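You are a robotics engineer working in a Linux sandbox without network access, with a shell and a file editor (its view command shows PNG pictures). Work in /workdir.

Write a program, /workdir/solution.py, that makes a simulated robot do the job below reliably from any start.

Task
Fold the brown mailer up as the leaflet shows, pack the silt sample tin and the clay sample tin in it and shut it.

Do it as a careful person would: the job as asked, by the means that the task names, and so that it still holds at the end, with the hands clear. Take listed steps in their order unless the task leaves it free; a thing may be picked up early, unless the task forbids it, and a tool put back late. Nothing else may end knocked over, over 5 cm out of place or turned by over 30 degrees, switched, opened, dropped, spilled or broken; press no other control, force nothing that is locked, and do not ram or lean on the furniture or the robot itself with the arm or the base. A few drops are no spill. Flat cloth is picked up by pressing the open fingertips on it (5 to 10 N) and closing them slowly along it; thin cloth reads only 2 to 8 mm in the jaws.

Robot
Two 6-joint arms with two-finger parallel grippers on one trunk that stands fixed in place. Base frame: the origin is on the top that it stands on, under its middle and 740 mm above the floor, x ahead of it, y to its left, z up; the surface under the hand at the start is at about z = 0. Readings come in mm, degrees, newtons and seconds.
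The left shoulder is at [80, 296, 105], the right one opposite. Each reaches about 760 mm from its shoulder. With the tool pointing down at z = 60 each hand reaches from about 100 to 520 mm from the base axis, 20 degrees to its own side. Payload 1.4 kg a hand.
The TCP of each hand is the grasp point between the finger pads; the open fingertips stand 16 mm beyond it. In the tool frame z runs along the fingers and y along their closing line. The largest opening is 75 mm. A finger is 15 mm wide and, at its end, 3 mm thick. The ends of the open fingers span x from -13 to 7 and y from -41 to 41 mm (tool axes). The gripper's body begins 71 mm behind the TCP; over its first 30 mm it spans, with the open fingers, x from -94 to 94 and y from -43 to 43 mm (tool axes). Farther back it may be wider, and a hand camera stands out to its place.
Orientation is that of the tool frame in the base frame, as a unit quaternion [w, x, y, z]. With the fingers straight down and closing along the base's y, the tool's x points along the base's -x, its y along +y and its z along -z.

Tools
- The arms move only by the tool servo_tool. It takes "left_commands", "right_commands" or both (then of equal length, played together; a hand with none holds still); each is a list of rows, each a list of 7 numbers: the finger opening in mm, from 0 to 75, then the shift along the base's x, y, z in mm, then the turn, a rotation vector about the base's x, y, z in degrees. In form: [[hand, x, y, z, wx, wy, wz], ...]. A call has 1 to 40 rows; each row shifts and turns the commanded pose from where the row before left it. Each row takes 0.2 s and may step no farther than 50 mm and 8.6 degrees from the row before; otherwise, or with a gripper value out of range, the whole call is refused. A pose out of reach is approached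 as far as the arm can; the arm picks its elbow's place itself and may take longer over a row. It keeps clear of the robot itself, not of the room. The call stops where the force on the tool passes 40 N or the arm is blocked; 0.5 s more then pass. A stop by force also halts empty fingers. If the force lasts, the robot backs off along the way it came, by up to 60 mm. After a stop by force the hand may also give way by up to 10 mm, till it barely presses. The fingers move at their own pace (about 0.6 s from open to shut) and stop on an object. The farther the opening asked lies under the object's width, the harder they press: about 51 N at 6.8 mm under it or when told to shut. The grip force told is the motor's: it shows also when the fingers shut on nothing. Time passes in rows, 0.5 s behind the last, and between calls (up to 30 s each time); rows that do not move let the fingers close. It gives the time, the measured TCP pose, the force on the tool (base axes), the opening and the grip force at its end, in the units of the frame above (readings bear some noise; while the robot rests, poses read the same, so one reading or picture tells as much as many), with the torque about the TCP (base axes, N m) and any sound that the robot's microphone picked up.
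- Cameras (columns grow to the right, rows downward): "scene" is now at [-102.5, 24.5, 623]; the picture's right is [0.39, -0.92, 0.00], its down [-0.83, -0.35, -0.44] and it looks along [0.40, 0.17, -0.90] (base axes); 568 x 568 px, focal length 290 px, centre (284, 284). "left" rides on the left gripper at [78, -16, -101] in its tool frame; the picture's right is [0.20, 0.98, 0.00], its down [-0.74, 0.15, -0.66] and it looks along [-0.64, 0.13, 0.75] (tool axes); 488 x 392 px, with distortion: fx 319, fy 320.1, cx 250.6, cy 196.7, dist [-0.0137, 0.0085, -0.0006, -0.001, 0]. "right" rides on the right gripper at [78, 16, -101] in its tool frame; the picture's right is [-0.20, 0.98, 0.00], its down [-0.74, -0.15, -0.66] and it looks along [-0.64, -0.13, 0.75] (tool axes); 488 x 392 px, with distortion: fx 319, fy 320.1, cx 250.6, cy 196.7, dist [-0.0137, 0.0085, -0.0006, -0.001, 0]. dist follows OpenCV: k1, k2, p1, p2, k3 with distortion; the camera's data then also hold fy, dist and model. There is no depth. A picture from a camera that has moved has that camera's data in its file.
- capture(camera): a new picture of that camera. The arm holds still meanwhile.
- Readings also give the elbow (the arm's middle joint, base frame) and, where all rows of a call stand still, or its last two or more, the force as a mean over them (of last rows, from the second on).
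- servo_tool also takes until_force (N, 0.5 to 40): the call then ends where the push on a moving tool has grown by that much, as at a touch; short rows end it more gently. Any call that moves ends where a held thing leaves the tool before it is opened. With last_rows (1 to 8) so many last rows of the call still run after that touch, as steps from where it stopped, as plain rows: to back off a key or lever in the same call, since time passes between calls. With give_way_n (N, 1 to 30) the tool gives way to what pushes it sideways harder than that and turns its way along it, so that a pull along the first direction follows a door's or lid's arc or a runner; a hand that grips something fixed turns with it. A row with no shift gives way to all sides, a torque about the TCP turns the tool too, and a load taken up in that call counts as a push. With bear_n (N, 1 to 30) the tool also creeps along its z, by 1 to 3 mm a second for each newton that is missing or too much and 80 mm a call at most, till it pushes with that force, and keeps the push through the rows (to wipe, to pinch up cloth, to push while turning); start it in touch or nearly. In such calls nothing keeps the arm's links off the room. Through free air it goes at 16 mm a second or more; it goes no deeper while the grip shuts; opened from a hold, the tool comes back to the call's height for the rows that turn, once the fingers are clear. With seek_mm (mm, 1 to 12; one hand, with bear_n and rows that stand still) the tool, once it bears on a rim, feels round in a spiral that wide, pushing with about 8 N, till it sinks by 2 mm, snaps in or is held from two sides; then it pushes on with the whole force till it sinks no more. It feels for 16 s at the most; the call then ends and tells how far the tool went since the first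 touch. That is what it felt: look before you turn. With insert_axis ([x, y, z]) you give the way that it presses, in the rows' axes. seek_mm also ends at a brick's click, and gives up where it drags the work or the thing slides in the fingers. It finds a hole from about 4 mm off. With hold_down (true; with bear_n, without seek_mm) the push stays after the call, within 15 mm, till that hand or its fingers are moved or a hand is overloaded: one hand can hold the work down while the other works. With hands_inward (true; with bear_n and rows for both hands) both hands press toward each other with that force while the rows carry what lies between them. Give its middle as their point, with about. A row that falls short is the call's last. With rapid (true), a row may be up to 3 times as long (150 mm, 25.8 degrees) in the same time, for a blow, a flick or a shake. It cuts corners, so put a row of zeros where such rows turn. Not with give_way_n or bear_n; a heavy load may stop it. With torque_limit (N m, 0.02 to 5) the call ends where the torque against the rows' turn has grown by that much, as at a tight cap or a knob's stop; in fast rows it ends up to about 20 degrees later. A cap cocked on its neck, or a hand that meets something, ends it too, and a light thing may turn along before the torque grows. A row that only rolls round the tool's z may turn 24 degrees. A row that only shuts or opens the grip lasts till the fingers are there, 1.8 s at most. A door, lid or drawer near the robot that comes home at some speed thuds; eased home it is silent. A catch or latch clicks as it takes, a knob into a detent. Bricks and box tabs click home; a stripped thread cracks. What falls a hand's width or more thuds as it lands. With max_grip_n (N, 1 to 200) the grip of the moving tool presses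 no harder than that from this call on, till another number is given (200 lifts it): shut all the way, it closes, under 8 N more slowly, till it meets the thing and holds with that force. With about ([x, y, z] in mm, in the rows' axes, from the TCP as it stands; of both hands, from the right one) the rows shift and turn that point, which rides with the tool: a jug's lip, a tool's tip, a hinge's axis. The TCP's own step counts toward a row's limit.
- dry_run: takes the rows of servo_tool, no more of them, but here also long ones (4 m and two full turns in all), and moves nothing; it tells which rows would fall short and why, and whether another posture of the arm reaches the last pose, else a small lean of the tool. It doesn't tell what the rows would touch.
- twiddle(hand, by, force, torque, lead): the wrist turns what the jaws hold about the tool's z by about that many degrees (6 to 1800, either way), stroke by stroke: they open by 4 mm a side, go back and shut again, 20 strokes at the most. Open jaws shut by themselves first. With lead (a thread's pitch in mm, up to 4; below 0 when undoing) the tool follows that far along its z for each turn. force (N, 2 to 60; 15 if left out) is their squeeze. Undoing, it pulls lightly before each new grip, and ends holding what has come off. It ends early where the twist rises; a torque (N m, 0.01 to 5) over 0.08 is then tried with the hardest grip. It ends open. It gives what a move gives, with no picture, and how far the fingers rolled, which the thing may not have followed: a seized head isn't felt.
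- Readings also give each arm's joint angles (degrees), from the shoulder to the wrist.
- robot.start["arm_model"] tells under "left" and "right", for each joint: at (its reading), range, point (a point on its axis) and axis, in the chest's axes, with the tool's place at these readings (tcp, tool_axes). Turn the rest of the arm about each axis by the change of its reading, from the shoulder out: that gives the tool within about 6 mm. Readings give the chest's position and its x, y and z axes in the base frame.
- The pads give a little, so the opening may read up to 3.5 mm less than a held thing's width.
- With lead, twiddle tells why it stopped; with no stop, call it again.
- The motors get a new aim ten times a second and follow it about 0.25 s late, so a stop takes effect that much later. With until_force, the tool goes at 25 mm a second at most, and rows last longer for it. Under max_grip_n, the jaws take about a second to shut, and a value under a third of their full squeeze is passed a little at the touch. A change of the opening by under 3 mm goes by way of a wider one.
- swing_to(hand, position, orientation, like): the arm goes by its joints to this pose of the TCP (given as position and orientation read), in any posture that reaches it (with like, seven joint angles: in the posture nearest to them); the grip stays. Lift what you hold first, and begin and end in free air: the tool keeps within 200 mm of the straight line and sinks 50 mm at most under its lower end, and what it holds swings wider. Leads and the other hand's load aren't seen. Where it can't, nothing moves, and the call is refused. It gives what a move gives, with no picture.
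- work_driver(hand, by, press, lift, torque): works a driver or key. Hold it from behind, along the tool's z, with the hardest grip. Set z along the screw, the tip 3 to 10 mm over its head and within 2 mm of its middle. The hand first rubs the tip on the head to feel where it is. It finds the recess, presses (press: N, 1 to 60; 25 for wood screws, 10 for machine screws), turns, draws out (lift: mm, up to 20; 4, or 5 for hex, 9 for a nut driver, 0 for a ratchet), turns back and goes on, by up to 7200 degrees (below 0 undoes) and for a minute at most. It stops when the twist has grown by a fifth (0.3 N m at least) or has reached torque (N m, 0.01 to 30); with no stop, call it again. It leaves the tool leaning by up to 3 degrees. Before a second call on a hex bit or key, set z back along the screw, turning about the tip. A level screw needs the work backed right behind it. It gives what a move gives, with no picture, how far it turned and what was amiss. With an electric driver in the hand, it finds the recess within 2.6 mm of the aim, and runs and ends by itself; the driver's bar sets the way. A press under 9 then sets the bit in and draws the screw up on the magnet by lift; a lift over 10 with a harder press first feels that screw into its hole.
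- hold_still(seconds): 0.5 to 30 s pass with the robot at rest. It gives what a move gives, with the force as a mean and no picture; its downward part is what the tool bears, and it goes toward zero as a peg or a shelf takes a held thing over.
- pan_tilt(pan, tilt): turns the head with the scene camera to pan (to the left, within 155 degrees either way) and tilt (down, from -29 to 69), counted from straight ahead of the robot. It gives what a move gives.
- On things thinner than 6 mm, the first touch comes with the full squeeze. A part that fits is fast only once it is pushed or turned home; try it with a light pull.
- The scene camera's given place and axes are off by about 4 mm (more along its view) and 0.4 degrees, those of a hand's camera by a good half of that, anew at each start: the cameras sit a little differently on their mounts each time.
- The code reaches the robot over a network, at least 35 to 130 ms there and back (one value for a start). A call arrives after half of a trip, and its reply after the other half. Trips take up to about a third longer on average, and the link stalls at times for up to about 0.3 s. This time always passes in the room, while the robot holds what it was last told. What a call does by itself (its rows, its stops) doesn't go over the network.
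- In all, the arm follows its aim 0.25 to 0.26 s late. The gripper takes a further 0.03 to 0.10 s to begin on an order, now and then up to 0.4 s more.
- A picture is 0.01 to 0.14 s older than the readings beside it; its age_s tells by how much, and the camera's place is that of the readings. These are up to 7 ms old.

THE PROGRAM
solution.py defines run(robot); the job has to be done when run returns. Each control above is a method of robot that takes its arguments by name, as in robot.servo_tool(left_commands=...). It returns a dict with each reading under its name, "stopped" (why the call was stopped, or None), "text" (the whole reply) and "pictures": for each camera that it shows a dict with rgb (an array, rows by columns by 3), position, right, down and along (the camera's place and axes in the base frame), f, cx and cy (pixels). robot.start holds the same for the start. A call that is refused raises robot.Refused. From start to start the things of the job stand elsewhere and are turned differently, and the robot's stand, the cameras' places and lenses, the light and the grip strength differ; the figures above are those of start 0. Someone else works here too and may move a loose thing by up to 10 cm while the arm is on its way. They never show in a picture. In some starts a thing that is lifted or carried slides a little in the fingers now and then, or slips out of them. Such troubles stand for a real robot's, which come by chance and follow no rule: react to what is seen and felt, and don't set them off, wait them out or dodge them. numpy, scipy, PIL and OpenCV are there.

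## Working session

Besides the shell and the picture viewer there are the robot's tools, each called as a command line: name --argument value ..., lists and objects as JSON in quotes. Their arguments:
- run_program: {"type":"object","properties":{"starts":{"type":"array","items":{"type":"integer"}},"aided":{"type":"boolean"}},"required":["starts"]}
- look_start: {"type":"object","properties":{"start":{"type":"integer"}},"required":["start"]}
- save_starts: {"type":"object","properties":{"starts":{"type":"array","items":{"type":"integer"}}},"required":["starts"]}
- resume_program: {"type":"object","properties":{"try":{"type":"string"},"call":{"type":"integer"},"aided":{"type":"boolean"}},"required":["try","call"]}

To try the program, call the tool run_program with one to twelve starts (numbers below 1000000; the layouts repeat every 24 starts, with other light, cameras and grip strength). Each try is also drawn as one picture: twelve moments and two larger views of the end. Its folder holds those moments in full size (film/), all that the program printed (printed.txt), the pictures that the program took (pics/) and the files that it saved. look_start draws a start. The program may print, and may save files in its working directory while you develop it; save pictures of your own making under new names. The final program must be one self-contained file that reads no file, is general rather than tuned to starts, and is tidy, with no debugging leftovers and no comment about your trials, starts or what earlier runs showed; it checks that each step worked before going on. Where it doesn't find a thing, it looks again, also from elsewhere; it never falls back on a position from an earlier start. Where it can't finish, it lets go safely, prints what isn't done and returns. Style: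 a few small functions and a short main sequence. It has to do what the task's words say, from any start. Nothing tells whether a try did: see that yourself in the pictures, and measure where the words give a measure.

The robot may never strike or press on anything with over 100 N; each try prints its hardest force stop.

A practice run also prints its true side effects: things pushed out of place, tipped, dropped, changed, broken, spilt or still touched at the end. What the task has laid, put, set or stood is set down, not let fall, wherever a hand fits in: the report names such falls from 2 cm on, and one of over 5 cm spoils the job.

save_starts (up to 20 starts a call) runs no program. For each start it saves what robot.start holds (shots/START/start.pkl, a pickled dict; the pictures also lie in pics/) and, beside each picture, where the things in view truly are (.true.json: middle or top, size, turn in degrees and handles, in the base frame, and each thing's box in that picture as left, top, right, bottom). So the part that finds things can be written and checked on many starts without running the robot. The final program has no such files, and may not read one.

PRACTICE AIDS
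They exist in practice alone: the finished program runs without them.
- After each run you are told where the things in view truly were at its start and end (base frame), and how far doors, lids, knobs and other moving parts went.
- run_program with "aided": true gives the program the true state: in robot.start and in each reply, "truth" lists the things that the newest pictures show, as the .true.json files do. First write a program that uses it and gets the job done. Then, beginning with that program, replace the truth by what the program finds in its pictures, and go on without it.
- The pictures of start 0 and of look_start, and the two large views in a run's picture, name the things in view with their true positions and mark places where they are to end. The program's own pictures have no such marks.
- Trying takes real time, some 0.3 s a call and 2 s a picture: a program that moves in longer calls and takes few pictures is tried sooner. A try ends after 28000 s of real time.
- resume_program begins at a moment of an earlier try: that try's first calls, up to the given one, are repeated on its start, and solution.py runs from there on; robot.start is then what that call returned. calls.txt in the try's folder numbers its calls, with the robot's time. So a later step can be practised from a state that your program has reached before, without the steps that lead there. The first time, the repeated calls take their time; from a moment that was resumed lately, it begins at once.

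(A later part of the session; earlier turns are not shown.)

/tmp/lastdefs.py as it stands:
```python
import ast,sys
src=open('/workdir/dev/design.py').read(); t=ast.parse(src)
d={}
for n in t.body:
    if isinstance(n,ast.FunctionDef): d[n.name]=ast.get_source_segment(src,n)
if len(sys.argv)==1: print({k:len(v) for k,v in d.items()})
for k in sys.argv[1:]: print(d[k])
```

```bash
cd /workdir; head -22 dev/design.py | cut -c1-260; echo ....; python3 /tmp/lastdefs.py D run_way up push do_pin hi over lidpt lidn padoff rearway2 lidway prise earpt ear rollway mir O lift carry grab tilt let_go tumble move_tin stroke nudge wingturn turn S SP clickway click withdraw ears side holder flaproll pack packway wing vz ridge shutway shut; grep -n "^PARK\|^[A-Z_a-z]*=" dev/design.py
```

```text
from exp import *
import coll,card,itertools
class W:
    """waypoint of one hand: tip place, tool axes, opening, force; A: panel angles then; skip: panels it is meant to touch"""
    def __init__(s,p,R,g=0,F=None,A=None,skip=(),step=6): s.p=np.array(p,float); s.R=R; s.g=g; s.F=F; s.A=A or {}; s.skip=skip; s.step=step
    def t(s): return (s.p,s.R,s.g,s.F)
def place(h,w,pos):
    Rm=rot(Z,pos[2] if len(pos)>2 else -90); R=Rm@w.R; return ik(h,np.array([*pos[:2],0])+Rm@w.p-R@TIP,R)
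def margins(pos,ways,A0,leaf=395):
    """ways {h:[W]}; the shorter list stays at its last"""
    n=max(map(len,ways.values())); M={}; A=dict(A0)
    def put(k,v,i,*e):
        if v<M.get(k,(999,))[0]: M[k]=(round(float(v)),i,*e)
    for i in range(n):
        ws={h:w[min(i,len(w)-1)] for h,w in ways.items()}; Q={}
        for w in ws.values(): A.update(w.A)
        for h,w in ws.items():
            q,m=place(h,w,pos); Q[h]=q; put('j'+h[0],m,i,int(np.minimum(q-LO,HI-q).argmin()))
            for k,(d,at) in card.clear(h,w.p-w.R@TIP,w.R,round(w.g),A,w.skip).items(): put('c'+h[0],d,i,k,at)
            C=coll.spheres(h,q,coll.S0[:,1:]); put('leaf',((leaf+.364*C[:,2]-C[:,0])*.94-coll.S0[:,4]+999*(C[:,2]>300)).min(),i)
            up=(coll.LK>=2)&(coll.LK<6); Rm=rot(Z,pos[2] if len(pos)>2 else -90); D=card.sdf((C[up]-[*pos[:2],0])@Rm,A); D['table']=C[up,2]
            for k,d in D.items(): put('arm',(d-coll.S0[up,4]).min(),i,h,k)
....
def D(a): return np.array([np.cos(np.radians(a)),np.sin(np.radians(a)),0])
def run_way(x,h,ws,dz=0,split=True,**kw):
    b=x.b; rows=[]
    for w in ws:
        new=b.line(h,[x.cmd(h,w.p+[0,0,dz],w.R,w.g,w.F)],w.step); keep=b.cmd[h],b.grip[h]
        if split: b.play({h:new},**kw); x.show(h,' '.join(f'{k}:{v}' for k,v in w.A.items()))
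        else: rows+=[(keep,new)]; b.cmd[h]=new[-1][:2]; b.grip[h]=w.g
    if rows: b.cmd[h],b.grip[h]=rows[0][0]; b.play({h:sum((r[1] for r in rows),[])},**kw); x.show(h)
def up(x,hs=H,z=45):
    x.b.play({h:x.b.line(h,[(x.b.pose(h)[0]+[0,0,5],x.b.pose(h)[1]),(x.b.pose(h)[0]+[0,0,z],)]) for h in hs})
def push(x,h,e,n,dist,lean=18,deep=4):
    e=np.array([*e,0.]); n=D(n); r=e-COF; w=np.cross(r,n)[2]/123**2; v=n+w*np.cross(Z,r); w/=np.linalg.norm(v); v=unit(v)
    P=[e-n*3]; K=int(dist/10)+1
    for k in range(K): P.append(P[-1]+rot(Z,np.degrees(w*dist*(k+.5)/K))@v*dist/K)
    m=unit(P[-1]-P[0]); az=np.degrees(np.arctan2(m[1],m[0])); S=e-n*12; a=np.degrees(w*dist)
    R=choose2(x,{h:[(abs(da)*.2,(da,roll),[(p,ray(az+da,lean,roll)) for p in (S,P[-1],S+Z*45,P[-1]+Z*45)]) for da in (0,-30,30) for roll in range(0,360,30)]})[h][0][1]
    reach(x,{h:W(S+Z*45,R)}); z=land(x,{h:(S[:2],R)})[h]
    x.path(h,[(p+Z*(z-deep*min(1,k/2)-1),R,0,m*3-Z*2) for k,p in enumerate(P)],5); x.show(h); print('  wanted',P[-1])
    o=x.o+x.R@(P[-1]-rot(Z,a)@P[0]); goal=[*o[:2],rv(x.R)[2]+a]; up(x,[h]); x.b.snap('scene'); print('  expected',np.array(goal)); x.sync(goal); x.b.angles()
def do_pin(x,h,w,N=20,F=(0,0,0)):
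    z=land(x,{h:(w.p[:2],w.R)},3)[h]; p=x.tip(h); p[2]=z; F=np.array(F,float)-N*Z
    for k in range(3):
        x.path(h,[(p,w.R,0,F)]); f=-x.spring(h)[2]
        if f>N-3 or mock(x): break
        p=x.tip(h); p[2]=z=z-(N-f)/3
    x.show(h,'pin')
def hi(w,z=45): return W(w.p+Z*z,w.R,w.g)
def over(name,c,az,L,roll,t0,side=0,l0=12,l1=25,r=.7,N=6,end=140):
    """second stroke: from under the raised edge to the hard stop"""
    c=np.array([*c,0.]); d=D(az); rad=lambda t:d*np.cos(np.radians(t))+Z*np.sin(np.radians(t)); lean=lambda t:np.interp(t,[t0,110],[l0,l1]); R=lambda t:rot(d,side)@aim(az,lean(t),roll); k=(name,)
    h0=L*np.sin(np.radians(t0)); tip=lambda t,h:c+rad(t)*L-Z*(h-1)+d*(2.6+h*np.tan(np.radians(10-lean(t))))
    w=[W(c+d*(L+12)+Z*45,R(0),A={name:t0}),W(c+d*(L+12)+Z*1,R(0)),W(tip(t0,h0),R(t0),0,-N*d*.7,skip=k,step=3)]
    w+=[W(tip(t,h),R(t),0,-N*f*rad(t)+3*rad(t+90),{name:t},k,3) for t,h,f in (((t0+50)/2,h0,1),(50,max(h0,12),.8),(70,L*(1-r),.3))]
    w+=[W(c+Z*1.5+rad(t)*L*r+rad(t-90)*4,R(t),0,f*rad(t+90),{name:t},k,4) for t,f in((95,4),(120,5),(end,8))]
    return w+[W(c+Z*1.5+rad(t)*L*q+rad(t-90)*4,R(120),A={name:t},skip=k,step=10) for t,q in((120,r),(95,.85))]+[W(c+d*10+Z*(L+18),R(60),A={name:80},step=20)]
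def lidpt(u,r,t,off=4): return np.array([u,54,1.5])+(D(90)*np.cos(np.radians(t))+Z*np.sin(np.radians(t)))*r+(D(90)*np.sin(np.radians(t))-Z*np.cos(np.radians(t)))*off
def lidn(t): return -D(90)*np.sin(np.radians(t))+Z*np.cos(np.radians(t))
def padoff(R,d,g):
    """from the middle between the tips to the inner face of the finger on side d, negated"""
    y=R[:,1]; return -y*np.sign(y@d)*g/2
def rearway2(az,l0,l1,side,N=4,roll=180,u=98,r=118,s=1,h0=6):
    """lifts lid and back wall by the rear edge of a wing that stands a little off the table"""
    L=205-(u-77)*1.06*19/43-54; n=np.array([.4*s,.915]); k=('rlw','llw'); A=lambda t:{'bw':t}; rad=lambda t:D(90)*np.cos(np.radians(t))+Z*np.sin(np.radians(t))
    R=lambda t:rot(Y,s*np.interp(t,[0,45],[side[0],side[1]]))@aim(90-s*az,np.interp(t,[0,45,90],[l0,l1,l1]),roll); pt=lambda t,q,uu=u:np.array([uu*s,54,0])+rad(t)*q+rad(t+90)*7; N_=lambda t:X*n[0]+rad(t)*n[1]
    w=[W(pt(0,L+18)+Z*45,R(0)),W(pt(0,L+18)-Z*7,R(0)),W(pt(0,L+5)-Z*h0,R(0),0,-(N+1)*N_(0),skip=k,step=3)]
    w+=[W(pt(t,L-1)-Z*h+D(90)*5,R(t),0,-N*f*N_(t)+1.3*rad(t+90)+Z*2*(t<60),A(t),k,4) for t,f,h in((8,1,h0),(18,1,h0),(30,.9,h0),(42,.6,h0),(55,.3,h0+1),(70,0,11),(85,0,18))]
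    k+=('l',); w+=[W(lidpt(uu*s,q,t,o),R(t),0,f*rad(t+90),A(t),k,6) for t,q,uu,f,o in((100,r,u-5,2,2),(120,r-10,u-18,2,5),(140,r-20,u-28,4,6))]
    return w
def lidway(az=5,l0=3,l1=5,s0=25,s1=18,roll=180,u=76,t0=44,h=14):
    L=148; R=lambda t:rot(Y,np.interp(t,[90,130],[s0,s1]))@aim(90-az,np.interp(t,[46,100],[l0,l1]),roll); A=lambda t:{'bw':t}; k=('l','rlw','bw'); e=lambda t,o=5:lidpt(u,L,t,0)-Z*h+D(90)*o
    w=[W(e(t0,25)+[45,0,20],R(0),A=A(t0)),W(e(t0,20),R(0),step=12)]
    w+=[W(e(t),R(t),0,lidn(t)*f,A(t),k,6) for t,f in((t0,0),(65,1.5),(85,2.5))]
    w+=[W(lidpt(uu,q,t,4),R(t),0,lidn(t)*f,A(t),k,s) for t,q,uu,f,s in((100,126,u-5,2.5,6),(120,100,u-15,3,6),(128,70,u-20,3,6),(131,46,u-20,4,6),(141,46,u-20,10,2),(152,46,u-20,18,2))]
    return w+[W(lidpt(uu,q,t,5),R(t),A=A(max(t,90)),skip=k,step=8) for t,q,uu in((135,50,u-20),(122,100,u-10),(102,126,u),(78,135,u+3))]+[W(lidpt(145,135,78),R(72),step=15)]
def prise(name,c,az,L,roll,N,g=0,l0=1,k=.35,side=0,ts=(8,14,20,25,30,35,40,45,50,55),T=3):
    c=np.array([*c,0.]); d=D(az); rad=lambda t:d*np.cos(np.radians(t))+Z*np.sin(np.radians(t)); R=lambda t:rot(d,side)@aim(az,l0-k*t,roll); kk=(name,)
    Wp=lambda p,t,*a,**kw:W(p+(padoff(R(t),d,g) if g else d*2.5),R(t),g,*a,**kw)
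    return [Wp(c+d*(L+6)+Z*45,0),Wp(c+d*(L+6),0),Wp(c+d*L-Z*2,0,-N*d,skip=kk,step=2)]+[Wp(c+rad(t)*L-Z*.5,t,-N*rad(t)+T*rad(t+90),{name:t},kk,2) for t in ts]
def earpt(name,t,wall,q=33,z=28,o=4.5):
    su=1 if name[0]=='r' else -1; sv=1 if name[1]=='b' else -1
    R,p=card.panels({'bw' if sv>0 else 'fw':wall,name:t})[name]; return R@[su*(85+q),sv*(54+z),1.5-o]+p,R@Z
def ear(name,ts,O0,O1,wall=87,F=(2,3),q=38,z=22,into=(30,0,30),out=(0,0,50),gap=14):
    def R(t):
        a,l,c=(np.interp(t,[ts[0],ts[-1]],[i,j]) for i,j in zip(O0,O1)); return aim(a,l,c-a)
    at=lambda t,o=4.5:earpt(name,t,wall,q,z,o); k=(name,); t0=ts[0]; res=ts[-1]*.57
    w=[W(at(t0,gap+6)[0]+into,R(t0),A={name:t0}),W(at(t0,gap)[0],R(t0),step=12)]
    w+=[W(at(t)[0],R(t),0,at(t)[1]*F[t>=ts[-1]],{name:t},k,5) for t in ts]
    return w+[W(at(t)[0],R(t),A={name:max(t,res)},skip=k,step=8) for t in((ts[-1]+res)/2,res-14)]+[W(at(res-14)[0]+out,R(res-14),step=15)]
def rollway(v=-6,l=38,l0=15,s0=30,s1=15,g=42):
    k=('row','rwt','riw'); A=lambda o,t:{k[0]:o,k[1]:min(t,90),k[2]:max(t-90,0)}
    def w(u,z,side,lean,F,a,gg=0,mid=False,skip=k,step=6,v=v):
        R=rot(Y,side)@aim(-90,lean,0); return W(np.array([u,v,z])+(0 if mid else padoff(R,-X,gg)),R,gg,F,a,skip,step)
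    return [w(215,50,s0,l0,None,A(33,0),skip=()),w(195,28,s0,l0,None,A(33,0),skip=(),step=12),w(170,36,s0,l0,None,A(35,0)),
      w(152,55,s0,(l0+l)/2,[-1,0,0],A(46,5)),w(130,68,s0,l,[-2,0,0],A(60,10)),w(110,76,(s0+s1)/2,l,[-2,0,0],A(75,10),g/3),w(92,82,s1,l,[-2,0,0],A(88,10),g*2/3),
      w(74,82,s1/2,l,[-2,0,0],A(90,35),g),w(63,72,0,l,[-2,0,-1],A(90,65),g)]+[w(u,z,0,l,[0,0,-f],A(90,t),gg,True,k+('rfe','rbe'),4,vv) for u,z,gg,f,t,vv in((84,52,g,3,105,v),(82,36,g,3,135,v),(78,22,40,1,150,0),(76,11,38,0,155,0))]
def mir(w):
    if isinstance(w,list): return [mir(a) for a in w]
    sw=lambda n:n if len(n)<3 else {'r':'l','l':'r'}[n[0]]+n[1:]
    return W(MX@w.p,MX@w.R@np.diag([1,-1,1.]),w.g,None if w.F is None else MX@w.F,{sw(k):v for k,v in w.A.items()},tuple(map(sw,w.skip)),w.step)
def O(a,l,c): return aim(a,l,c-a)
def lift(x,h,z=90):
    p=x.tip(h); R=x.R.T@true_tool(h,*x.b.pose(h),x.th[h])[1]; g=x.b.grip[h]; x.path(h,[(p+Z*4,R,g),([*p[:2],z],R,g)],15)
def carry(x,h,p,R,goal,N=15):
    Rg=x.R.T@rot(Z,goal[2]); og=x.R.T@(np.array([*goal[:2],0])-x.o)
    x.path(h,[(og+Rg@p+Z*2,Rg@R,0)],12); x.path(h,[(og+Rg@p,Rg@R,0,-Z*N)],12); x.b.snap('scene'); x.sync(goal); x.show(h)
def grab(x,h,u=-35,l=30,z=28,off=8):
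    R=O(180,l,180); p=np.array([u,-54,z*1.]); w=[W(p+[-55*np.tan(np.radians(l))*.4,-off,55],R,56),W(p+[0,-off,0],R,56,step=12),W(p+[0,-2,0],R,0)]
    if h=='right': w=mir(w)
    reach(x,{h:w[0]}); x.path(h,[a.t() for a in w[1:]]+[w[-1].t()]*4,12); x.show(h,f"gap {x.b.r[h+'_finger_gap']}"); return w[-1].p+[0,2,0],w[-1].R
def tilt(x,h,p,R,dz,a,N=0):
    Q=rot(Y,-a if h=='left' else a); x.path(h,[(p+Z*dz,Q@R,0,-Z*N)],8)
def let_go(x,h,g=40):
    p=x.tip(h); R=x.R.T@true_tool(h,*x.b.pose(h),x.th[h])[1]; x.path(h,[(p,R,x.b.grip[h])]+[(p,R,g)]*3+[(p-R[:,2]*30+Z*40,R,g)],15)
def tumble(x,h,p,R,a,N=5):
    s=1 if h=='right' else -1; c=np.array([88.3*s,0,0]); at=lambda t:(c+rot(Y,s*t)@(p-c),rot(Y,s*t)@R,0,-Z*N)
    for t in (a/3,a*2/3,a): x.path(h,[at(t-a*2/9),at(t-a/9),at(t)],8); x.show(h,f'roll {t:.0f}')
    x.b.snap('scene'); x.b.call('hold_still',seconds=5); x.path(h,[at(t) for t in np.linspace(a,0,8)],8); x.show(h)
def move_tin(x,h,c,to):
    T=lambda p:x.R.T@(np.array(p,float)-x.o); R=x.R.T@O(0,0,180)
    reach(x,{h:W(T([*c,60]),R,75)}); x.path(h,[(T([*c,8]),R,75)]+[(T([*c,8]),R,0)]*4+[(T([*c,30]),R,0),(T([*to,30]),R,0),(T([*to,8]),R,0)]+[(T([*to,8]),R,75)]*3+[(T([*to,70]),R,75)],15)
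def stroke(x,h,ws,hold=10,k=3):
    reach(x,{h:ws[0]}); run_way(x,h,ws[1:-k-2],0,False); run_way(x,h,ws[-k-2:-k]); x.b.call('hold_still',seconds=hold); x.show(h); run_way(x,h,ws[-k:],0,False)
def nudge(a=70,b=94,u=78,r=45):
    R=O(0,35,-120); k=('bw','l','rlw')
    return [W(lidpt(150,r,a,12)+Z*20,R),W(lidpt(u+25,r,a,10),R,step=12),W(lidpt(u,r,a,8),R,skip=k,step=12)]+[W(lidpt(u,r,t,5),R,0,lidn(t)*2,{'bw':min(t,92)},k,4) for t in (85,b)]+[W(lidpt(u,r,a+5,10),R,skip=k),W(lidpt(150,r,a,12)+Z*20,R,step=15)]
def wingturn(es,L,roll,w=20,z=118,g=44,name='rlw'):
    R=lambda e:aim(-e,L,roll); P=lambda e:np.array([77,54,z])+D(-e)*w; k=(name,); e0=es[0]
    ws=[W(P(e0)-R(e0)[:,2]*55,R(e0),g,A={name:e0}),W(P(e0),R(e0),g,step=12),W(P(e0),R(e0),0,skip=k)]
    for a,b in zip(es,es[1:]): ws+=[W(P(e),R(e),0,A={name:e},skip=k) for e in np.linspace(a,b,int(abs(b-a)/25)+2)[1:]]
    e=es[-1]; return ws+[W(P(e),R(e),24,skip=k),W(P(e)-R(e)[:,2]*55,R(e),24,step=12)]
def turn(x,h,ws,hold=5,k=None):
    reach(x,{h:ws[0]}); x.path(h,[ws[1].t()]+[ws[2].t()]*5,12); x.show(h,f"gap {x.b.r[h+'_finger_gap']}")
    E=[list(w.A.values())[0] for w in ws[3:-2]]; k=4+int(np.argmax(np.abs(np.array(E)-list(ws[0].A.values())[0])))
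    run_way(x,h,ws[3:k],0,False); x.b.call('hold_still',seconds=hold); x.show(h); run_way(x,h,ws[k:-2],0,False); x.path(h,[ws[-2].t()]*3+[ws[-1].t()],12); x.show(h)
def S(h,ws): return ws if h=='right' else mir(ws)
def SP(h,p): return p if h=='right' else (p[0],-p[1],-180-p[2])
def clickway():
    R=aim(-90,38,0); return [W([u,0,z],R,g) for u,z,g in((78,11,27),(80,14,21),(82,17,15),(84,22,9),(84,10,9),(84,14,0),(84,14,30),(84,-20,75,)[:0] or (84,40,30))]
def click(x,h):
    ws=S(h,clickway()); b=x.b
    for w in ws[:4]: x.path(h,[w.t()]*3)
    x.show(h,str(b.r[h+'_finger_gap'])); x.path(h,[ws[4].t()],2); x.show(h,str(b.r[h+'_finger_gap'])); x.path(h,[ws[5].t()]*4); x.show(h); x.path(h,[ws[6].t()]*3); x.show(h)
def withdraw(x,h,d=70):
    p=x.tip(h); R=x.R.T@true_tool(h,*x.b.pose(h),x.th[h])[1]; x.path(h,[(p-R[:,2]*d*.6+Z*d*.4,R,x.b.grip[h])],12)
def ears(x,h,wing=False):
    K=dict(into=(20,0,25),out=(25,0,30)); b=x.b
    stroke(x,h,S(h,ear('rbe',(-28,10,50,95),(14,37,-77),(-2,53,-109),z=22,**K)),1); b.snap(h); x.sync()
    stroke(x,h,S(h,ear('rbe',(45,90,125,158),(-36,38,22),(-25,39,57),z=27,**K))); b.snap(h); x.sync()
    stroke(x,h,S(h,ear('rfe',(-28,20,70,115,147),(-5,18,103),(13,49,18),z=34,**K))); b.snap('scene'); b.angles()
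    if wing: turn(x,h,S(h,wingturn((22,-35,-3),45,0)))
def side(x,h):
    o=oth(h); b=x.b
    p,R=grab(x,h,-25,0); carry(x,h,p,R,SP(h,(225,0,-62)),5); tumble(x,h,p,R,62); let_go(x,h)
    ws=S(h,rollway()); reach(x,{h:ws[0]}); b.snap('scene'); x.sync(); p,R=grab(x,o,-40,30); x.path(o,[(p,R,0,-Z*15)]); b.snap('scene'); b.angles(); x.sync()
    reach(x,{h:ws[0]}); run_way(x,h,ws[1:7],0,False); run_way(x,h,ws[7:10],0,False); run_way(x,h,ws[10:],0,False); click(x,h); withdraw(x,h); b.snap('scene'); b.angles()
def holder(u=-40,l=30): return W([u,-54,28],O(180,l,180),0,skip=('fw','lfe','liw','lwt','b'))
def flaproll(l=90,roll=0,end=108,back=10,q=24,u=54,t0=0):
    R0=aim(0,l,roll); k=('tf',)
    def at(t):
        bk=back*t/end; return np.array([u,54,56.4])+rot(X,-bk)@[0,0,104.7]+rot(X,t)@[0,0,q],rot(X,t)@R0
    A=lambda t:{'tf':t*(1+back/end),'l':-back*t/end}
    w=[W(at(t0)[0]-at(t0)[1][:,2]*60,at(t0)[1],44,A=A(t0)),W(*at(t0),44,step=12),W(*at(t0),0,skip=k)]
    w+=[W(*at(t),0,A=A(t),skip=k) for t in np.linspace(t0,end,6)[1:]]; e=end*.6
    return w+[W(*at(e),0,A=A(e),skip=k),W(*at(e),24,skip=k),W(at(e)[0]-at(e)[1][:,2]*60,at(e)[1],24,step=12)]
def pack(x,h,name):
    T=lambda p:x.R.T@(np.array(p,float)-x.o); s=SIDE[h]; R2=O(0,0,90+90*s); u=28*s
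    for k in range(3):
        c=x.b.truth[name]['centre'][:2]; az=np.degrees(np.arctan2(300*s-c[1],60-c[0])); R=x.R.T@O(0,0,az)
        reach(x,{h:W(T([*c,60]),R,75)}); x.path(h,[(T([*c,6]),R,75)]+[(T([*c,6]),R,0)]*5+[(T([*c,90]),R,0)],20); x.show(h,str(x.b.r[h+'_finger_gap']))
        if x.b.r[h+'_finger_gap']>30 or mock(x): break
    reach(x,{h:W([-190*s,-10,85],R2,0)}); x.path(h,[([u,-3,85],R2,0),([u,-3,20],R2,0)],20); x.path(h,[([u,-3,9],R2,0)],4); x.show(h); x.path(h,[([u,-3,9],R2,56)]*3+[([u,-3,85],R2,56),([-190*s,-10,85],R2,56)],20); reach(x,{h:PARK})
def packway(u,c,l=0,v=-3):
    R=O(-90,l,c); return [W([190,-10,85],R,44),W([110,v,85],R,44),W([u,v,85],R,44),W([u,v,45],R,44),W([u,v,10],R,44),W([u,v,10],R,56),W([u,v,85],R,56)]
def wing(x,h):
    ws=S(h,wingfork()); reach(x,{h:ws[0]}); run_way(x,h,ws[1:6],0,False); run_way(x,h,ws[6:-3],0,False); x.path(h,[ws[-3].t()]*4); x.b.call('hold_still',seconds=7); x.show(h); x.path(h,[ws[-2].t(),ws[-1].t()],8); x.show(h)
def vz(a): return np.array([0,np.sin(np.radians(a)),-np.cos(np.radians(a))])
def ridge(l): return np.array([0,54,56.4])-104.7*vz(l)
def shutway(s0=35,s1=8,u=0,tf=135,dF=26):
    k=('l','tf'); R=lambda f,l=0:rot(X,f)@aim(0,np.interp(l,[20,73],[s0,s1]),0)
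    def fork(l,t,f,g=None,F=None):
        a=l+t-180; P=ridge(l)+dF*vz(a)+1.5*vz(a-90)+X*u; y=vz(f+90); n=vz(l+90); g=g or (1.5-(P-ridge(l))@n)/(y@n)
        return W(P+y*g/2,R(f,l),g,F,{'l':l,'tf':t},k)
    def top(l,f,g,N,dB=24,dz=0): return W(ridge(l)+dB*vz(l)+1.5*vz(l+90)+X*u-vz(f+90)*g/2+Z*dz,R(f,l),g,-N*vz(l+90),{'l':l,'tf':max(90,180-l)},k)
    w=[W([u+10,54,205],R(0),50,A={'l':0,'tf':66}),fork(0,66,0,50),fork(8,90,0,45,-Z*3),fork(15,112,0,36,-Z*4)]
    w+=[fork(l,t,f,None,-Z*2.5) for l,t,f in ((22,tf-5,0),(35,tf,10),(50,tf,25),(62,tf,35),(73,tf,42))]
    return w+[top(73,38,45,2),top(76,28,60,2),top(83,20,60,3),top(90,15,60,8),top(90,15,60,0,dz=8),top(90,15,60,0,dz=70)]
def shut(x,h,**kw):
    ws=S(h,shutway(**kw)); reach(x,{h:ws[0]})
    for a,c in ((1,5),(5,9),(9,11),(11,13)): run_way(x,h,ws[a:c],0,False)
    x.b.call('hold_still',seconds=10); x.show(h); run_way(x,h,ws[-2:]); x.b.call('hold_still',seconds=8); x.show(h)
39:COF=np.array([0,51.5,0])
72:READY=np.array([20,-28,112,70,90,0.])
210:MX=np.diag([-1.,1,1])
275:PARK=[20,0,80,70,90,0]
369:TRAY=dict(fw=90,bw=89,l=0,tf=0,**{s+k:v for s in 'lr' for k,v in dict(fe=90,be=90,ow=90,wt=81,iw=99,lw=0).items()})
438:_wf=wingfork
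```

```bash
cd /workdir; sed -n '66,100p' dev/design.py | cut -c1-330; echo ...; sed -n '405,445p' dev/design.py | grep -v "^def \(pack\|shut\|vz\|ridge\|wing(\)" | cut -c1-420
```

```text
    up(x,[h]); x.b.snap('scene'); x.sync([*to,rv(x.R)[2]]); x.b.angles()
def do_flip(x,h,ws,hold=8,split=True):
    z=land(x,{h:(ws[1].p[:2],ws[1].R)})[h]; run_way(x,h,ws[2:-3],z,split); x.b.call('hold_still',seconds=hold); x.show(h,'held'); run_way(x,h,ws[-3:],z,False)
def do_pin(x,h,w,N=16,F=None):
    z=land(x,{h:(w.p[:2],w.R)},3)[h]; x.path(h,[([*w.p[:2],z],w.R,0,N*(w.R[:,2] if F is None else np.array(F,float)))]); x.show(h,'pin')
def hi(w,z=45): return W(w.p+Z*z,w.R,w.g)
READY=np.array([20,-28,112,70,90,0.])
def angles_now(x):
    if not hasattr(x,'A'): x.A={}
    if not mock(x):
        for n,t in x.b.truth.items():
            if 'now' in t: x.A[''.join(w[0] for w in n.split())]=t['now']
    return x.A
def transit_margin(x,h,Q,g):
    o=H[1-H.index(h)]; qo=ik(o,*x.b.cmd[o])[0]; A=angles_now(x); m=[]; w=[]
    for a,c in zip(Q,Q[1:]):
        for t in np.linspace(0,1,int(np.abs(c-a).max()/7)+2):
            q=a+(c-a)*t; G=coll.gaps({h:q,o:qo}); p,R=true_tool(h,*fk(h,q),x.th[h]); cl=card.clear(h,x.R.T@(p-x.o),x.R.T@R,round(g),A,tipfree=-1); cl['table']=(cl['table'][0]-22,)
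            C=coll.spheres(h,q,coll.S0[:,1:]); m.append([G[h],G['both'],min(v[0] for v in cl.values())+5,((395+.364*C[:,2]-C[:,0])*.94-coll.S0[:,4]+999*(C[:,2]>300)+999*(np.abs(C[:,1])>280)).min()])
    m=np.array(m); return (m-np.minimum(12,np.minimum(m[0],m[-1])-1)).min(0)
def reach(x,ws):
    for h,w in ws.items():
        x.b.mem['bias'+h]=0; q0=ik(h,*x.b.cmd[h])[0]; q1=ik(h,*x.cmd(h,w.p,w.R,w.g)[:2])[0] if isinstance(w,W) else np.array(w,float); g=w.g if isinstance(w,W) else x.b.grip[h]; best=None
        back=lambda q,k:np.r_[q[0],q[1:4]+k*(READY[1:4]-q[1:4]),q[4:]]; mid=lambda q:np.r_[READY[:4],q[4:]]
        for i,V in enumerate(([],[back((q0+q1)/2,.5)],[back(q0,.6),back(q1,.6)],[back(q0,1),back(q1,1)],[back(q0,1),mid(q0),mid(q1),back(q1,1)],[mid(q0),mid(q1)])):
            Q=[q0,*V,q1]; m=transit_margin(x,h,Q,g)
            if best is None or m.min()>best[0].min(): best=(m,Q,i)
            if m.min()>=0: break
        if best[0].min()<0: print('  MOCK transit',h,x.b.n+1,best[0],best[2])
        rows=[]; keep=x.b.cmd[h]
        for q in best[1][1:]: rows+=x.b.jline(h,*fk(h,q),g); x.b.cmd[h]=rows[-1][:2]
        x.b.cmd[h]=keep; x.b.play({h:rows})
def do_pin(x,h,w,N=20,F=(0,0,0)):
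    z=land(x,{h:(w.p[:2],w.R)},3)[h]; p=x.tip(h); p[2]=z; F=np.array(F,float)-N*Z
    for k in range(3):
...
    ws=S(h,wingfork()); reach(x,{h:ws[0]}); run_way(x,h,ws[1:7],0,False); run_way(x,h,ws[7:-3]); x.path(h,[ws[-3].t()]*4); x.show(h,str(x.b.r[h+'_finger_gap'])); x.b.call('hold_still',seconds=10); x.show(h); x.path(h,[ws[-2].t(),ws[-1].t()],6); x.show(h)
    k=('l','tf'); R=lambda f:rot(X,f)@O(0,0,c)
    def fork(l,t,f,g=None,F=None):
        a=l+t-180; P=ridge(l)+dF*vz(a)+1.5*vz(a-90)+X*u; y=vz(f+90); n=vz(l+90); g=g or (1.5-(P-ridge(l))@n)/(y@n)
        return W(P+y*g/2,R(f),g,F,{'l':l,'tf':t},k)
    def top(l,f,g,N,dB=24,dz=0): return W(ridge(l)+dB*vz(l)+1.5*vz(l+90)+X*u-vz(f+90)*g/2+Z*dz,R(f),g,-N*vz(l+90),{'l':l,'tf':max(90,180-l)},k)
    w=[W([u,54,215],R(0),50,A={'l':0,'tf':66}),fork(0,66,0,50),fork(8,90,0,45,-Z*3),fork(15,112,0,36,-Z*4)]
    w+=[fork(l,t,f,None,-Z*2.5) for l,t,f in ((22,tf-5,0),(35,tf,10),(50,tf,25),(62,tf,35),(73,tf,42))]
    return w+[top(73,38,45,2),top(76,28,60,2),top(83,20,60,3),top(90,15,60,8),top(90,15,60,0,dz=8),top(90,15,60,0,dz=70)]
    ws=S(h,shutway(**kw)); reach(x,{h:ws[0]})
    for w in ws[1:-2]: x.path(h,[w.t()]*2,6); x.show(h,f"{w.A} g{w.g:.0f} {x.b.r[h+'_finger_gap']}")
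    x.b.call('hold_still',seconds=10); run_way(x,h,ws[-2:]); x.b.call('hold_still',seconds=5); x.show(h)
    k=('l','tf'); R=lambda f,l=0:rot(X,f)@aim(0,np.interp(l,[20,73],[s0,s1]),0)
    def fork(l,t,f,g=None,F=None):
        a=l+t-180; P=ridge(l)+dF*vz(a)+1.5*vz(a-90)+X*u; y=vz(f+90); n=vz(l+90); g=g or (1.5-(P-ridge(l))@n)/(y@n)
        return W(P+y*g/2,R(f,l),g,F,{'l':l,'tf':t},k)
    def top(l,f,g,N,dB=24,dz=0): return W(ridge(l)+dB*vz(l)+1.5*vz(l+90)+X*u-vz(f+90)*g/2+Z*dz,R(f,l),g,-N*vz(l+90),{'l':l,'tf':max(90,180-l)},k)
    w=[W([u+10,54,205],R(0),50,A={'l':0,'tf':66}),fork(0,66,0,50),fork(8,90,0,45,-Z*3),fork(15,112,0,36,-Z*4)]
    w+=[fork(l,t,f,None,-Z*2.5) for l,t,f in ((22,tf-5,0),(35,tf,10),(50,tf,25),(62,tf,35),(73,tf,42))]
    return w+[top(73,38,45,2),top(76,28,60,2),top(83,20,60,3),top(90,15,60,8),top(90,15,60,0,dz=8),top(90,15,60,0,dz=70)]
def wingfork(l=80,z=106,g=54,gs=12):
    R=aim(0,l,0); k=('rlw','l'); F=lambda u,v,gg=g:np.array([u,v+gg/2+1.5,z])
    w=[W(F(150,76)+Z*15,R,g,A={'rlw':0}),W(F(106,68),R,g,step=12)]
    w+=[W(F(u,v,gg),R,gg,[*f,0],{'rlw':e},k) for e,u,v,gg,f in ((5,108,50,g,(0,-1.5)),(25,108,34,g,(0,-2.5)),(50,101,21,g,(-1,-2)),(75,89,15,g,(-2,-1)),(100,74,19,g,(-2,0)),(120,63,25,42,(-2,1)),(135,56,30,33,(-1,1)))]
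    m=lambda u,gg:np.array([u,56-gg/2,z])
    return w+[W(m(51,24),R,24,[-1,0,0],{'rlw':145},k),W(m(49,gs),R,gs,None,{'rlw':160},k),W(m(70,36),R,36,None,{'rlw':110},k),W(m(125,44)+Z*15,R,44,None,{'rlw':95},k,12)]
    ws=S(h,wingfork()); reach(x,{h:ws[0]}); run_way(x,h,ws[1:4],0,False); run_way(x,h,ws[4:-3]); x.path(h,[ws[-3].t()]*4); x.show(h,str(x.b.r[h+'_finger_gap'])); x.b.call('hold_still',seconds=10); x.show(h); x.path(h,[ws[-2].t(),ws[-1].t()],6); x.show(h)
_wf=wingfork
def wingfork(**kw):
    w=_wf(**kw); w[0].p[1]+=8; w[1].p[1]+=16; return w
    T=lambda p:x.R.T@(np.array(p,float)-x.o); s=SIDE[h]; az=np.degrees(np.arctan2(300*s-c[1],60-c[0])); R=x.R.T@O(0,0,az); R2=O(0,0,90+90*s)
    reach(x,{h:W(T([*c,60]),R,75)}); x.path(h,[(T([*c,7]),R,75)]+[(T([*c,7]),R,0)]*4+[(T([*c,90]),R,0)],20)
    reach(x,{h:W([-190*s,-10,85],R2,0)}); x.path(h,[([u,-2,85],R2,0),([u,-2,20],R2,0)],20); x.path(h,[([u,-2,10],R2,0)],4); x.show(h); x.path(h,[([u,-2,10],R2,56)]*3+[([u,-2,85],R2,56),([-190*s,-10,85],R2,56)],20)
```

```bash
cd /workdir; cat dev/off.py dev/t5.py dev/t6.py dev/mock.py dev/mont.py dev/topmap.py | cut -c1-260; cat runs/073_start18/printed.txt | cut -c1-170 | tail -50
```

```text
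import sys,pickle,json,time,glob; sys.path.insert(0,'/workdir/dev')
import build; P=build.load('c'); from prog import *
import cam as C, kin
np.set_printoptions(precision=1,suppress=True,linewidth=200)
def six(j): return np.delete(np.array(j,float),2)
def reading(st,h): return Frame(vec(*st[h+'_position']),kin.q2R(st[h+'_orientation']))
E0={'left':ARM_ERROR_MEAN*1.,'right':ARM_ERROR_MEAN*1.,'scene':np.zeros(6)}
def balls(r,errors=E0):
    B=[]
    for h in SIDE:
        t=true_tool(h,reading(r,h),errors[h]); B.append(np.c_[ball_centres(h,posture(h,t.p,t.R)[0],r[h+'_finger_gap']),BALL_RADIUS*1.1+4])
    return np.r_[B[0],B[1],MAST]
def picture(e,errors=E0,leaf=None):
    pic=Picture(e['c']); n=pic.camera; t=reading(e['state'],e['cam']) if e['cam']!='scene' else None
    pic.camera=true_camera(e['cam'],n,t,errors); pic.hide(balls(e['state'],errors),leaf); return pic,n,t
def draw(pic,e=None,m=None):
    im=np.clip(pic.rgb*200,0,255).astype(np.uint8); im[pic.clear<.5]//=2
    if m:
        for s in m.solids(): cv2.polylines(im,[np.round(pic.project(s[1])*8).astype(np.int32)],True,(0,200,255),1,cv2.LINE_AA,3)
    if e:
        for p in e.pixels: cv2.circle(im,(int(p[0]+.5),int(p[1]+.5)),1,(0,255,0),-1)
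    return im
def sheet(ims,c=4,f='/tmp/m.png',k=1):
    H=max(i.shape[0] for i in ims);W=max(i.shape[1] for i in ims); ims=[np.pad(i,((0,H-i.shape[0]),(0,W-i.shape[1]),(0,0))) for i in ims]
    ims+=[ims[0]*0]*(-len(ims)%c); cv2.imwrite(f,cv2.resize(np.vstack([np.hstack(ims[i:i+c]) for i in range(0,len(ims),c)]),None,fx=k,fy=k,interpolation=cv2.INTER_AREA if k<1 else cv2.INTER_CUBIC)[:,:,::-1])
NAMES={'front wall':'front','back wall':'back','lid':'lid','tuck flap':'flap'}
for h in SIDE: NAMES.update({f'{h} front ear':f'{h} front ear',f'{h} back ear':f'{h} back ear',f'{h} lid wing':f'{h} wing',f'{h} outer wall':f'{h} wall',f'{h} wall top':f'{h} rim',f'{h} inner wall':f'{h} lining'})
def true_mailer(known):
    t=known['brown mailer']; return Mailer(dict(x=t['centre'][0],y=t['centre'][1],yaw=t['yaw'],**{NAMES[k]:v['now'] for k,v in known.items() if k in NAMES}))
from off import *
S,m=pickle.load(open('/tmp/S18.pkl','rb')); err,bl=calibrate(S[::2],[m]); G=bl[0].frame@Mailer(dict(x=149,y=2,yaw=-61.2)).frame.inverse(); leaf=find_leaflet(S[0].picture if 0 else picture(C.loadrun(5,'18')[1][0])[0])
ims=[]; rng=np.random.default_rng(0)
for r in (42,44,45,56,57,62,64,68,69,70,71,72,73):
    L,caps=C.loadrun(r)
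    for e in caps:
        if e['cam']!='scene' or e['known']['brown mailer']['tilt']>2: continue
        T=true_mailer(e['known']); p=G.out(T.frame.p); T=T.but(dict(x=p[0],y=p[1])); pic,_,_=picture(e,err,leaf)
        m=T.but({k:T[k]+rng.normal()*s for k,s in dict(x=15,y=15,yaw=4,back=3).items()}); t0=time.time()
        m=search_pose(pic,m,120,range(-15,16,3))
        free=dict(x=10,y=10,yaw=5,back=4)
        f,ed,sh=fit_outline(pic,m,free,(4,3,2,2)); a=agreement(pic,f)
        print(r,e['n'],np.array([f[k]-T[k] for k in free]),len(ed.pixels),end=' | ')
        u,v=pic.project(T.frame.p).astype(int); ims.append(draw(pic,ed,None)[v-110:v+50,u-100:u+100])
sheet(ims[::2][:20],5,k=1.8)
from off import *
S,m=pickle.load(open('/tmp/S18.pkl','rb')); err,bl=calibrate(S[::2],[m]); G=bl[0].frame@Mailer(dict(x=149,y=2,yaw=-61.2)).frame.inverse(); leaf=find_leaflet(picture(C.loadrun(5,'18')[1][0])[0])
D=[]
for r in (5,28,42,44,56,57,62,64,68,69,71,73):
    L,caps=C.loadrun(r,'18')
    for e in caps:
        if e['cam']!='scene' or e['known']['brown mailer']['tilt']>1: continue
        T=true_mailer(e['known']); p=G.out(T.frame.p); pic,n,_=picture(e,err,leaf); f,ed,sh=fit_outline(pic,T.but(dict(x=p[0],y=p[1])),dict(x=2,y=2,yaw=1),(3,3))
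        if len(ed.pixels)>200: D.append((pic,n,T,ed))
print(len(D)); P0=dict(P.PANELS)
def res(x,split=False):
    for k,(a,c,ax,o) in P0.items(): P.PANELS[k]=(a,c*[1,1,0]+Z*x[6],ax,o)
    r=[ed.misses(pic,Mailer(T.state),n@nudged(x[:6]))+x[7] for pic,n,T,ed in D]
    return r if split else np.concatenate(r+[x[:6]/HEAD_ERROR_SPREAD])
x=least_squares(res,np.r_[np.zeros(6),1.5,0],loss='soft_l1',f_scale=.4).x; np.set_printoptions(precision=2); print(x, np.std(res(x)))
r=res(x,True); names=list(PANELS)
for k,nm in enumerate(names):
    o=[]
    for lo,hi in((-1,30),(30,200)):
        v=np.concatenate([a[d[3].panels==k] for a,d in zip(r,D) if lo<max(d[2]['back'] if 'wall' not in nm and 'rim' not in nm and 'lining' not in nm else d[2][nm.split()[0]+' wall'],0)<=hi]+[[0]]); o.append(f'{np.mean(v):.2f}±{np.std(v):.2f} n{len(v)}')
    print(nm,o)
import sys,runpy,os
sys.path.insert(0,'/workdir/dev')
from coll import *
def hull(h,g):
    s=SIDE[h]; P=[(x,y*(g/2+t),z) for y in(1,-1) for x,t,z in((-28,7,-11),(7,7,-11),(-55,22,-50),(7,25,-52))]
    return np.array(P+[(x,y,z) for x in(-94,7) for y in(-43,43) for z in(-62,-80)]+[(86+a,-18*s+b,-110+c) for a in(-15,15) for b in(-15,15) for c in(-15,15)])
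class Mock:
    class Refused(Exception): pass
    mock=True
    def __init__(s,st,cmd=None):
        s.start=st; s.r={k:v for k,v in st.items() if k[:4] in('left','righ','cloc')}; s.p=cmd or {h:(np.array(st[h+'_position']),q2R(st[h+'_orientation'])) for h in H}; s.n=0; s.g={h:75 for h in H}; s.t=0
    def reply(s):
        s.n+=1; r=dict(s.r,text='',stopped=None,pictures={c:None for c in('scene','left','right')},clock=s.t); r['pictures']={}
        for h,(p,R) in s.p.items():
            q=Rot.from_matrix(R).as_quat(); j=ik(h,p,R)[0]; r[h+'_position']=p; r[h+'_orientation']=[q[3],*q[:3]]; r[h+'_joint angles']=np.insert(j,2,0); r[h+'_finger_gap']=s.g[h]
        return r
    def servo_tool(s,**kw):
        rows={h:kw[h+'_commands'] for h in H if h+'_commands' in kw}; W={}
        for k in range(len(list(rows.values())[0])):
            for h,v in rows.items():
                r=np.array(v[k]); assert np.linalg.norm(r[1:4])<=50 and np.linalg.norm(r[4:])<=8.6,r; p,R=s.p[h]; s.p[h]=(p+r[1:4],Rv(r[4:])@R); s.g[h]=r[0]
            I={h:ik(h,*s.p[h]) for h in H}; G=gaps({h:I[h][0] for h in H}); s.t+=.2
            for h in H: G['joint '+h]=I[h][1]+5; G['table '+h]=(s.p[h][0]+hull(h,s.g[h])@s.p[h][1].T)[:,2].min()+8
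            for a,v in G.items():
                if v<8 and v<W.get(a,(99,))[0]: W[a]=(round(float(v),1),k)
        s.t+=.6
        if W: print('  MOCK call',s.n+1,W)
        return s.reply()
    def capture(s,camera): r=s.reply(); r['pictures']={camera:{}}; return r
    def __getattr__(s,n): return lambda **kw:s.reply()
if __name__=='__main__':
    os.chdir('/tmp'); import json,io,contextlib
    if len(sys.argv)>2:
        e=[e for e in pickle.load(open(f'/workdir/runs/{sys.argv[1]}/log.pkl','rb')) if e['n']==int(sys.argv[2])][-1]
        m=Mock({**e['state'],'clock':0,'truth':list(e['known'].values())},dict(e['cmd'])); m.n=e['n']
    else:
        st=pickle.load(open(f'/workdir/shots/{sys.argv[1]}/start.pkl','rb')); st['truth']=json.load(open(f'/workdir/shots/{sys.argv[1]}/pics/000_scene.true.json'))['things']; m=Mock(st)
    f=io.StringIO()
    try:
        with contextlib.redirect_stdout(f): runpy.run_path('/workdir/solution.py')['run'](m)
    finally: print('\n'.join(l for l in f.getvalue().split('\n') if 'MOCK' in l or 'unreach' in l),'\nmock time',round(m.t),'calls',m.n)
import sys,glob
from PIL import Image,ImageDraw
def mont(files,out='/tmp/m.png',cols=3,scale=1.0,flip=True,crop=None):
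    ims=[]
    for f in files:
        im=Image.open(f).convert('RGB')
        if flip and ('left' in f or 'right' in f): im=im.rotate(180)
        elif crop: im=im.crop(crop)
        im=im.resize((int(im.width*scale),int(im.height*scale)),Image.LANCZOS); ImageDraw.Draw(im).text((3,3),f.split('/')[-1],fill=(255,0,0)); ims.append(im)
    w=max(i.width for i in ims);h=max(i.height for i in ims); cols=min(cols,len(ims))
    M=Image.new('RGB',(w*cols,h*((len(ims)+cols-1)//cols)))
    for k,im in enumerate(ims): M.paste(im,(w*(k%cols),h*(k//cols)))
    M.save(out)
def last(): return sorted(glob.glob('/workdir/runs/*'),key=lambda s:int(s.split('/')[-1].split('_')[0]))[-1]
if __name__=='__main__':
    import argparse
    a=argparse.ArgumentParser(); a.add_argument('-r',default=None); a.add_argument('-c',type=int,default=3); a.add_argument('-s',type=float,default=1); a.add_argument('-p',default='*'); a.add_argument('-i',default=None); a.add_argument('-k',default=None); a.ad
    a=a.parse_args(); d=glob.glob(f'/workdir/runs/{a.r}_*')[0] if a.r else last()
    fs=[f for f in sorted(glob.glob(f'{d}/pics/{a.p}.png')) if '/000_' not in f]
    if a.i: fs=eval(f'fs[{a.i}]') if ':' in a.i else [fs[int(k)] for k in a.i.split(',')]
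    print(d,len(fs)); mont(fs,a.o,a.c,a.s,crop=eval(a.k) if a.k else None)
from flat import *
def top(st,k=.36):
    s=pickle.load(open(f'/workdir/shots/{st}/start.pkl','rb')); c=s['pictures']['scene']; T=json.load(open(f'/workdir/shots/{st}/pics/000_scene.true.json'))['things']
    im=warp(c,np.zeros(3),-Y,-X,(-700,700),(-750,400),k); px=lambda p:(int((-p[1]+700)*k),int((-p[0]+750)*k))
    for t in T:
        if t['name']=='mailer leaflet':
            R=rot(Z,t['yaw']); P=[np.array(t['centre'])+R@[a*210,b*96.5,0] for a,b in((1,1),(1,-1),(-1,-1),(-1,1))]; cv2.polylines(im,[np.array([px(p) for p in P])],True,(255,0,255),1)
        if 'tin' in t['name']: cv2.circle(im,px(t['centre']),int(24*k),(255,0,0),1)
        if t['name']=='brown mailer':
            R=rot(Z,t['yaw']); cv2.polylines(im,[np.array([px(np.array(t['centre'])+R@[*p,0]) for p in outline(HALF)])],True,(0,255,0),1)
    for p in((0,0),(60,300),(60,-300)): cv2.circle(im,px(p),int(45*k),(0,255,255),1)
    for xx in range(0,700,100): cv2.circle(im,px((xx,0)),1,(255,255,0),-1)
    cv2.putText(im,str(st),(5,20),0,.7,(255,255,0),2); return im
if __name__=='__main__':
    L=[top(int(a)) for a in sys.argv[1:]]; L+=[L[0]*0]*(-len(L)%3); out(np.vstack([np.hstack(L[i:i+3]) for i in range(0,len(L),3)]))
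361 45.4 l [-272.1  -68.9   88.7] F [-0.5  0.5  3.7]  bw=88 fw=91 llw=-3 l=0 rlw=-6 tf=14 @216,7,2 -116 t0
364  l [28.8 -3.9 10.5] F [-0.5  0.7 -3. ]  bw=88 fw=91 llw=-3 l=0 rlw=-6 tf=14 @216,7,2 -116 t0
368 45.2 r [336.9 295.9  88. ] F [-0.3  0.3  4.8]  bw=88 fw=91 llw=-3 l=0 rlw=-6 tf=14 @216,7,2 -116 t0
371  r [-29.3  -2.8  11.8] F [ 0.5  0.  -5.3]  bw=88 fw=91 llw=-3 l=0 rlw=-6 tf=14 @216,7,1 -116 t0
375 gap 2.5 l [-40.7 -56.7  28.2] F [-0.   0.2 -1.4]  bw=88 fw=91 llw=-3 l=0 rlw=-6 tf=14 @213,9,2 -115 t0
378  l [-41.7 -51.9  26.6] F [-0.2  0.2 -9.3]  bw=88 fw=91 l=0 rlw=-6 tf=14 @211,46,2 -86 t0
380 gap 2.1 r [ 54.   53.9 186. ] F [ 0.2 -0.4  0.3]  bw=88 fw=91 l=2 rlw=-6 tf=0 @211,46,2 -86 t0
381  r [ 52.7  45.6 152.9] F [4.4 0.3 0.7]  bw=88 fw=91 l=-3 rlw=-6 tf=112 @213,47,2 -85 t0
382  r [ 52.8  45.6 152.9] F [3.9 0.4 0.7]  bw=88 fw=91 l=-2 rlw=-6 tf=112 @213,47,2 -85 t0
383  r [ 53.9  39.8 171.5] F [-4.2  2.4 -0.6]  bw=88 fw=91 l=1 rlw=-6 tf=66 @213,46,2 -85 t0
384  r [114.2  44.  171.5] F [-21.1   5.4  -5.2]  bw=88 fw=91 l=1 rlw=-6 tf=66 @213,46,2 -85 t0
386  r [ 89.3  43.2 106.2] F [-4.  -0.7 -0. ]  bw=91 fw=91 l=5 rlw=71 tf=66 @212,46,2 -86 t1
387  r [ 51.8  41.5 106. ] F [-2.8  1.1  0.3]  bw=91 fw=91 l=-2 rlw=141 tf=66 @213,46,2 -85 t0
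389  r [ 50.3  48.3 105.8] F [-3.1  0.6  0.1]  bw=91 fw=91 l=-2 rlw=163 tf=65 @213,46,2 -85 t0
390  r [124.9  34.9 120.5] F [-4.6 -0.6 -2.6]  bw=91 fw=91 l=-1 rlw=96 tf=65 @213,46,2 -85 t0
395 gap 2.3 r [ 41.4 -57.   28.5] F [-1.5 -0.1 -3.6]  bw=91 fw=91 l=-1 rlw=96 tf=65 @209,46,2 -85 t0
398  r [ 42.8 -52.5  27.4] F [ -0.8   0.3 -13. ]  bw=91 fw=91 llw=-3 l=-1 tf=65 @212,-44,2 -94 t0
400  l [-89.2  43.1 105.1] F [ 0.3 -0.4  2.5]  bw=91 fw=91 llw=69 l=5 tf=65 @212,-44,2 -94 t0
401  l [-50.7  41.6 105.8] F [0.5 1.6 1.4]  bw=91 fw=91 llw=142 l=-2 tf=65 @212,-44,2 -94 t0
403  l [-48.8  48.7 106.2] F [0.1 0.9 1.4]  bw=91 fw=91 llw=163 l=-2 tf=65 @212,-44,2 -94 t0
404  l [-125.    34.   119.4] F [ 4.1 -0.7 -2.2]  bw=91 fw=91 llw=97 l=-1 tf=65 @212,-44,2 -94 t0
  bw=91 fw=91 liw=99 llw=97 lwt=80 l=-1 tf=65 @212,-44,2 -94 t0
408  r [  0.5  12.8 133. ] F [-1.3  0.5 -5.7]  bw=91 fw=91 llw=96 l=19 tf=134 @212,-43,2 -94 t0
409  r [ -2.4 -27.1  71.5] F [ 1.3  0.7 -3.3]  bw=91 fw=91 llw=96 l=72 tf=136 @212,-44,2 -94 t0
410  r [  1.6 -47.4  63.5] F [ 0.1 -3.2 -0.9]  bw=91 fw=91 llw=96 l=74 tf=102 @212,-45,2 -94 t0
411  r [  2.4 -55.5  48.6] F [-0.2 -1.2 -5.1]  bw=91 fw=89 llw=96 l=91 tf=88 @212,-45,2 -94 t0
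412  r [  2.4 -55.8  48.2] F [-0.3 -1.3 -4.4]  bw=91 fw=89 llw=96 l=91 tf=88 @212,-45,2 -94 t0
413 l:90 tf:90 r [  1.4 -55.9  56.9] F [-0.2 -0.8  2. ]  bw=91 fw=89 llw=96 l=91 tf=89 @212,-45,2 -94 t0
414 l:90 tf:90 r [  1.1 -55.2 118.6] F [ 0.1 -1.6  3.8]  bw=91 fw=89 llw=96 l=91 tf=89 @212,-45,2 -94 t0
415  r [  0.8 -55.2 119. ] F [ 0.2 -1.4  2.7]  bw=91 fw=89 llw=96 l=91 tf=89 @212,-45,2 -94 t0
  fw=89 liw=99 lwt=80 l=91 riw=98 rwt=81
```

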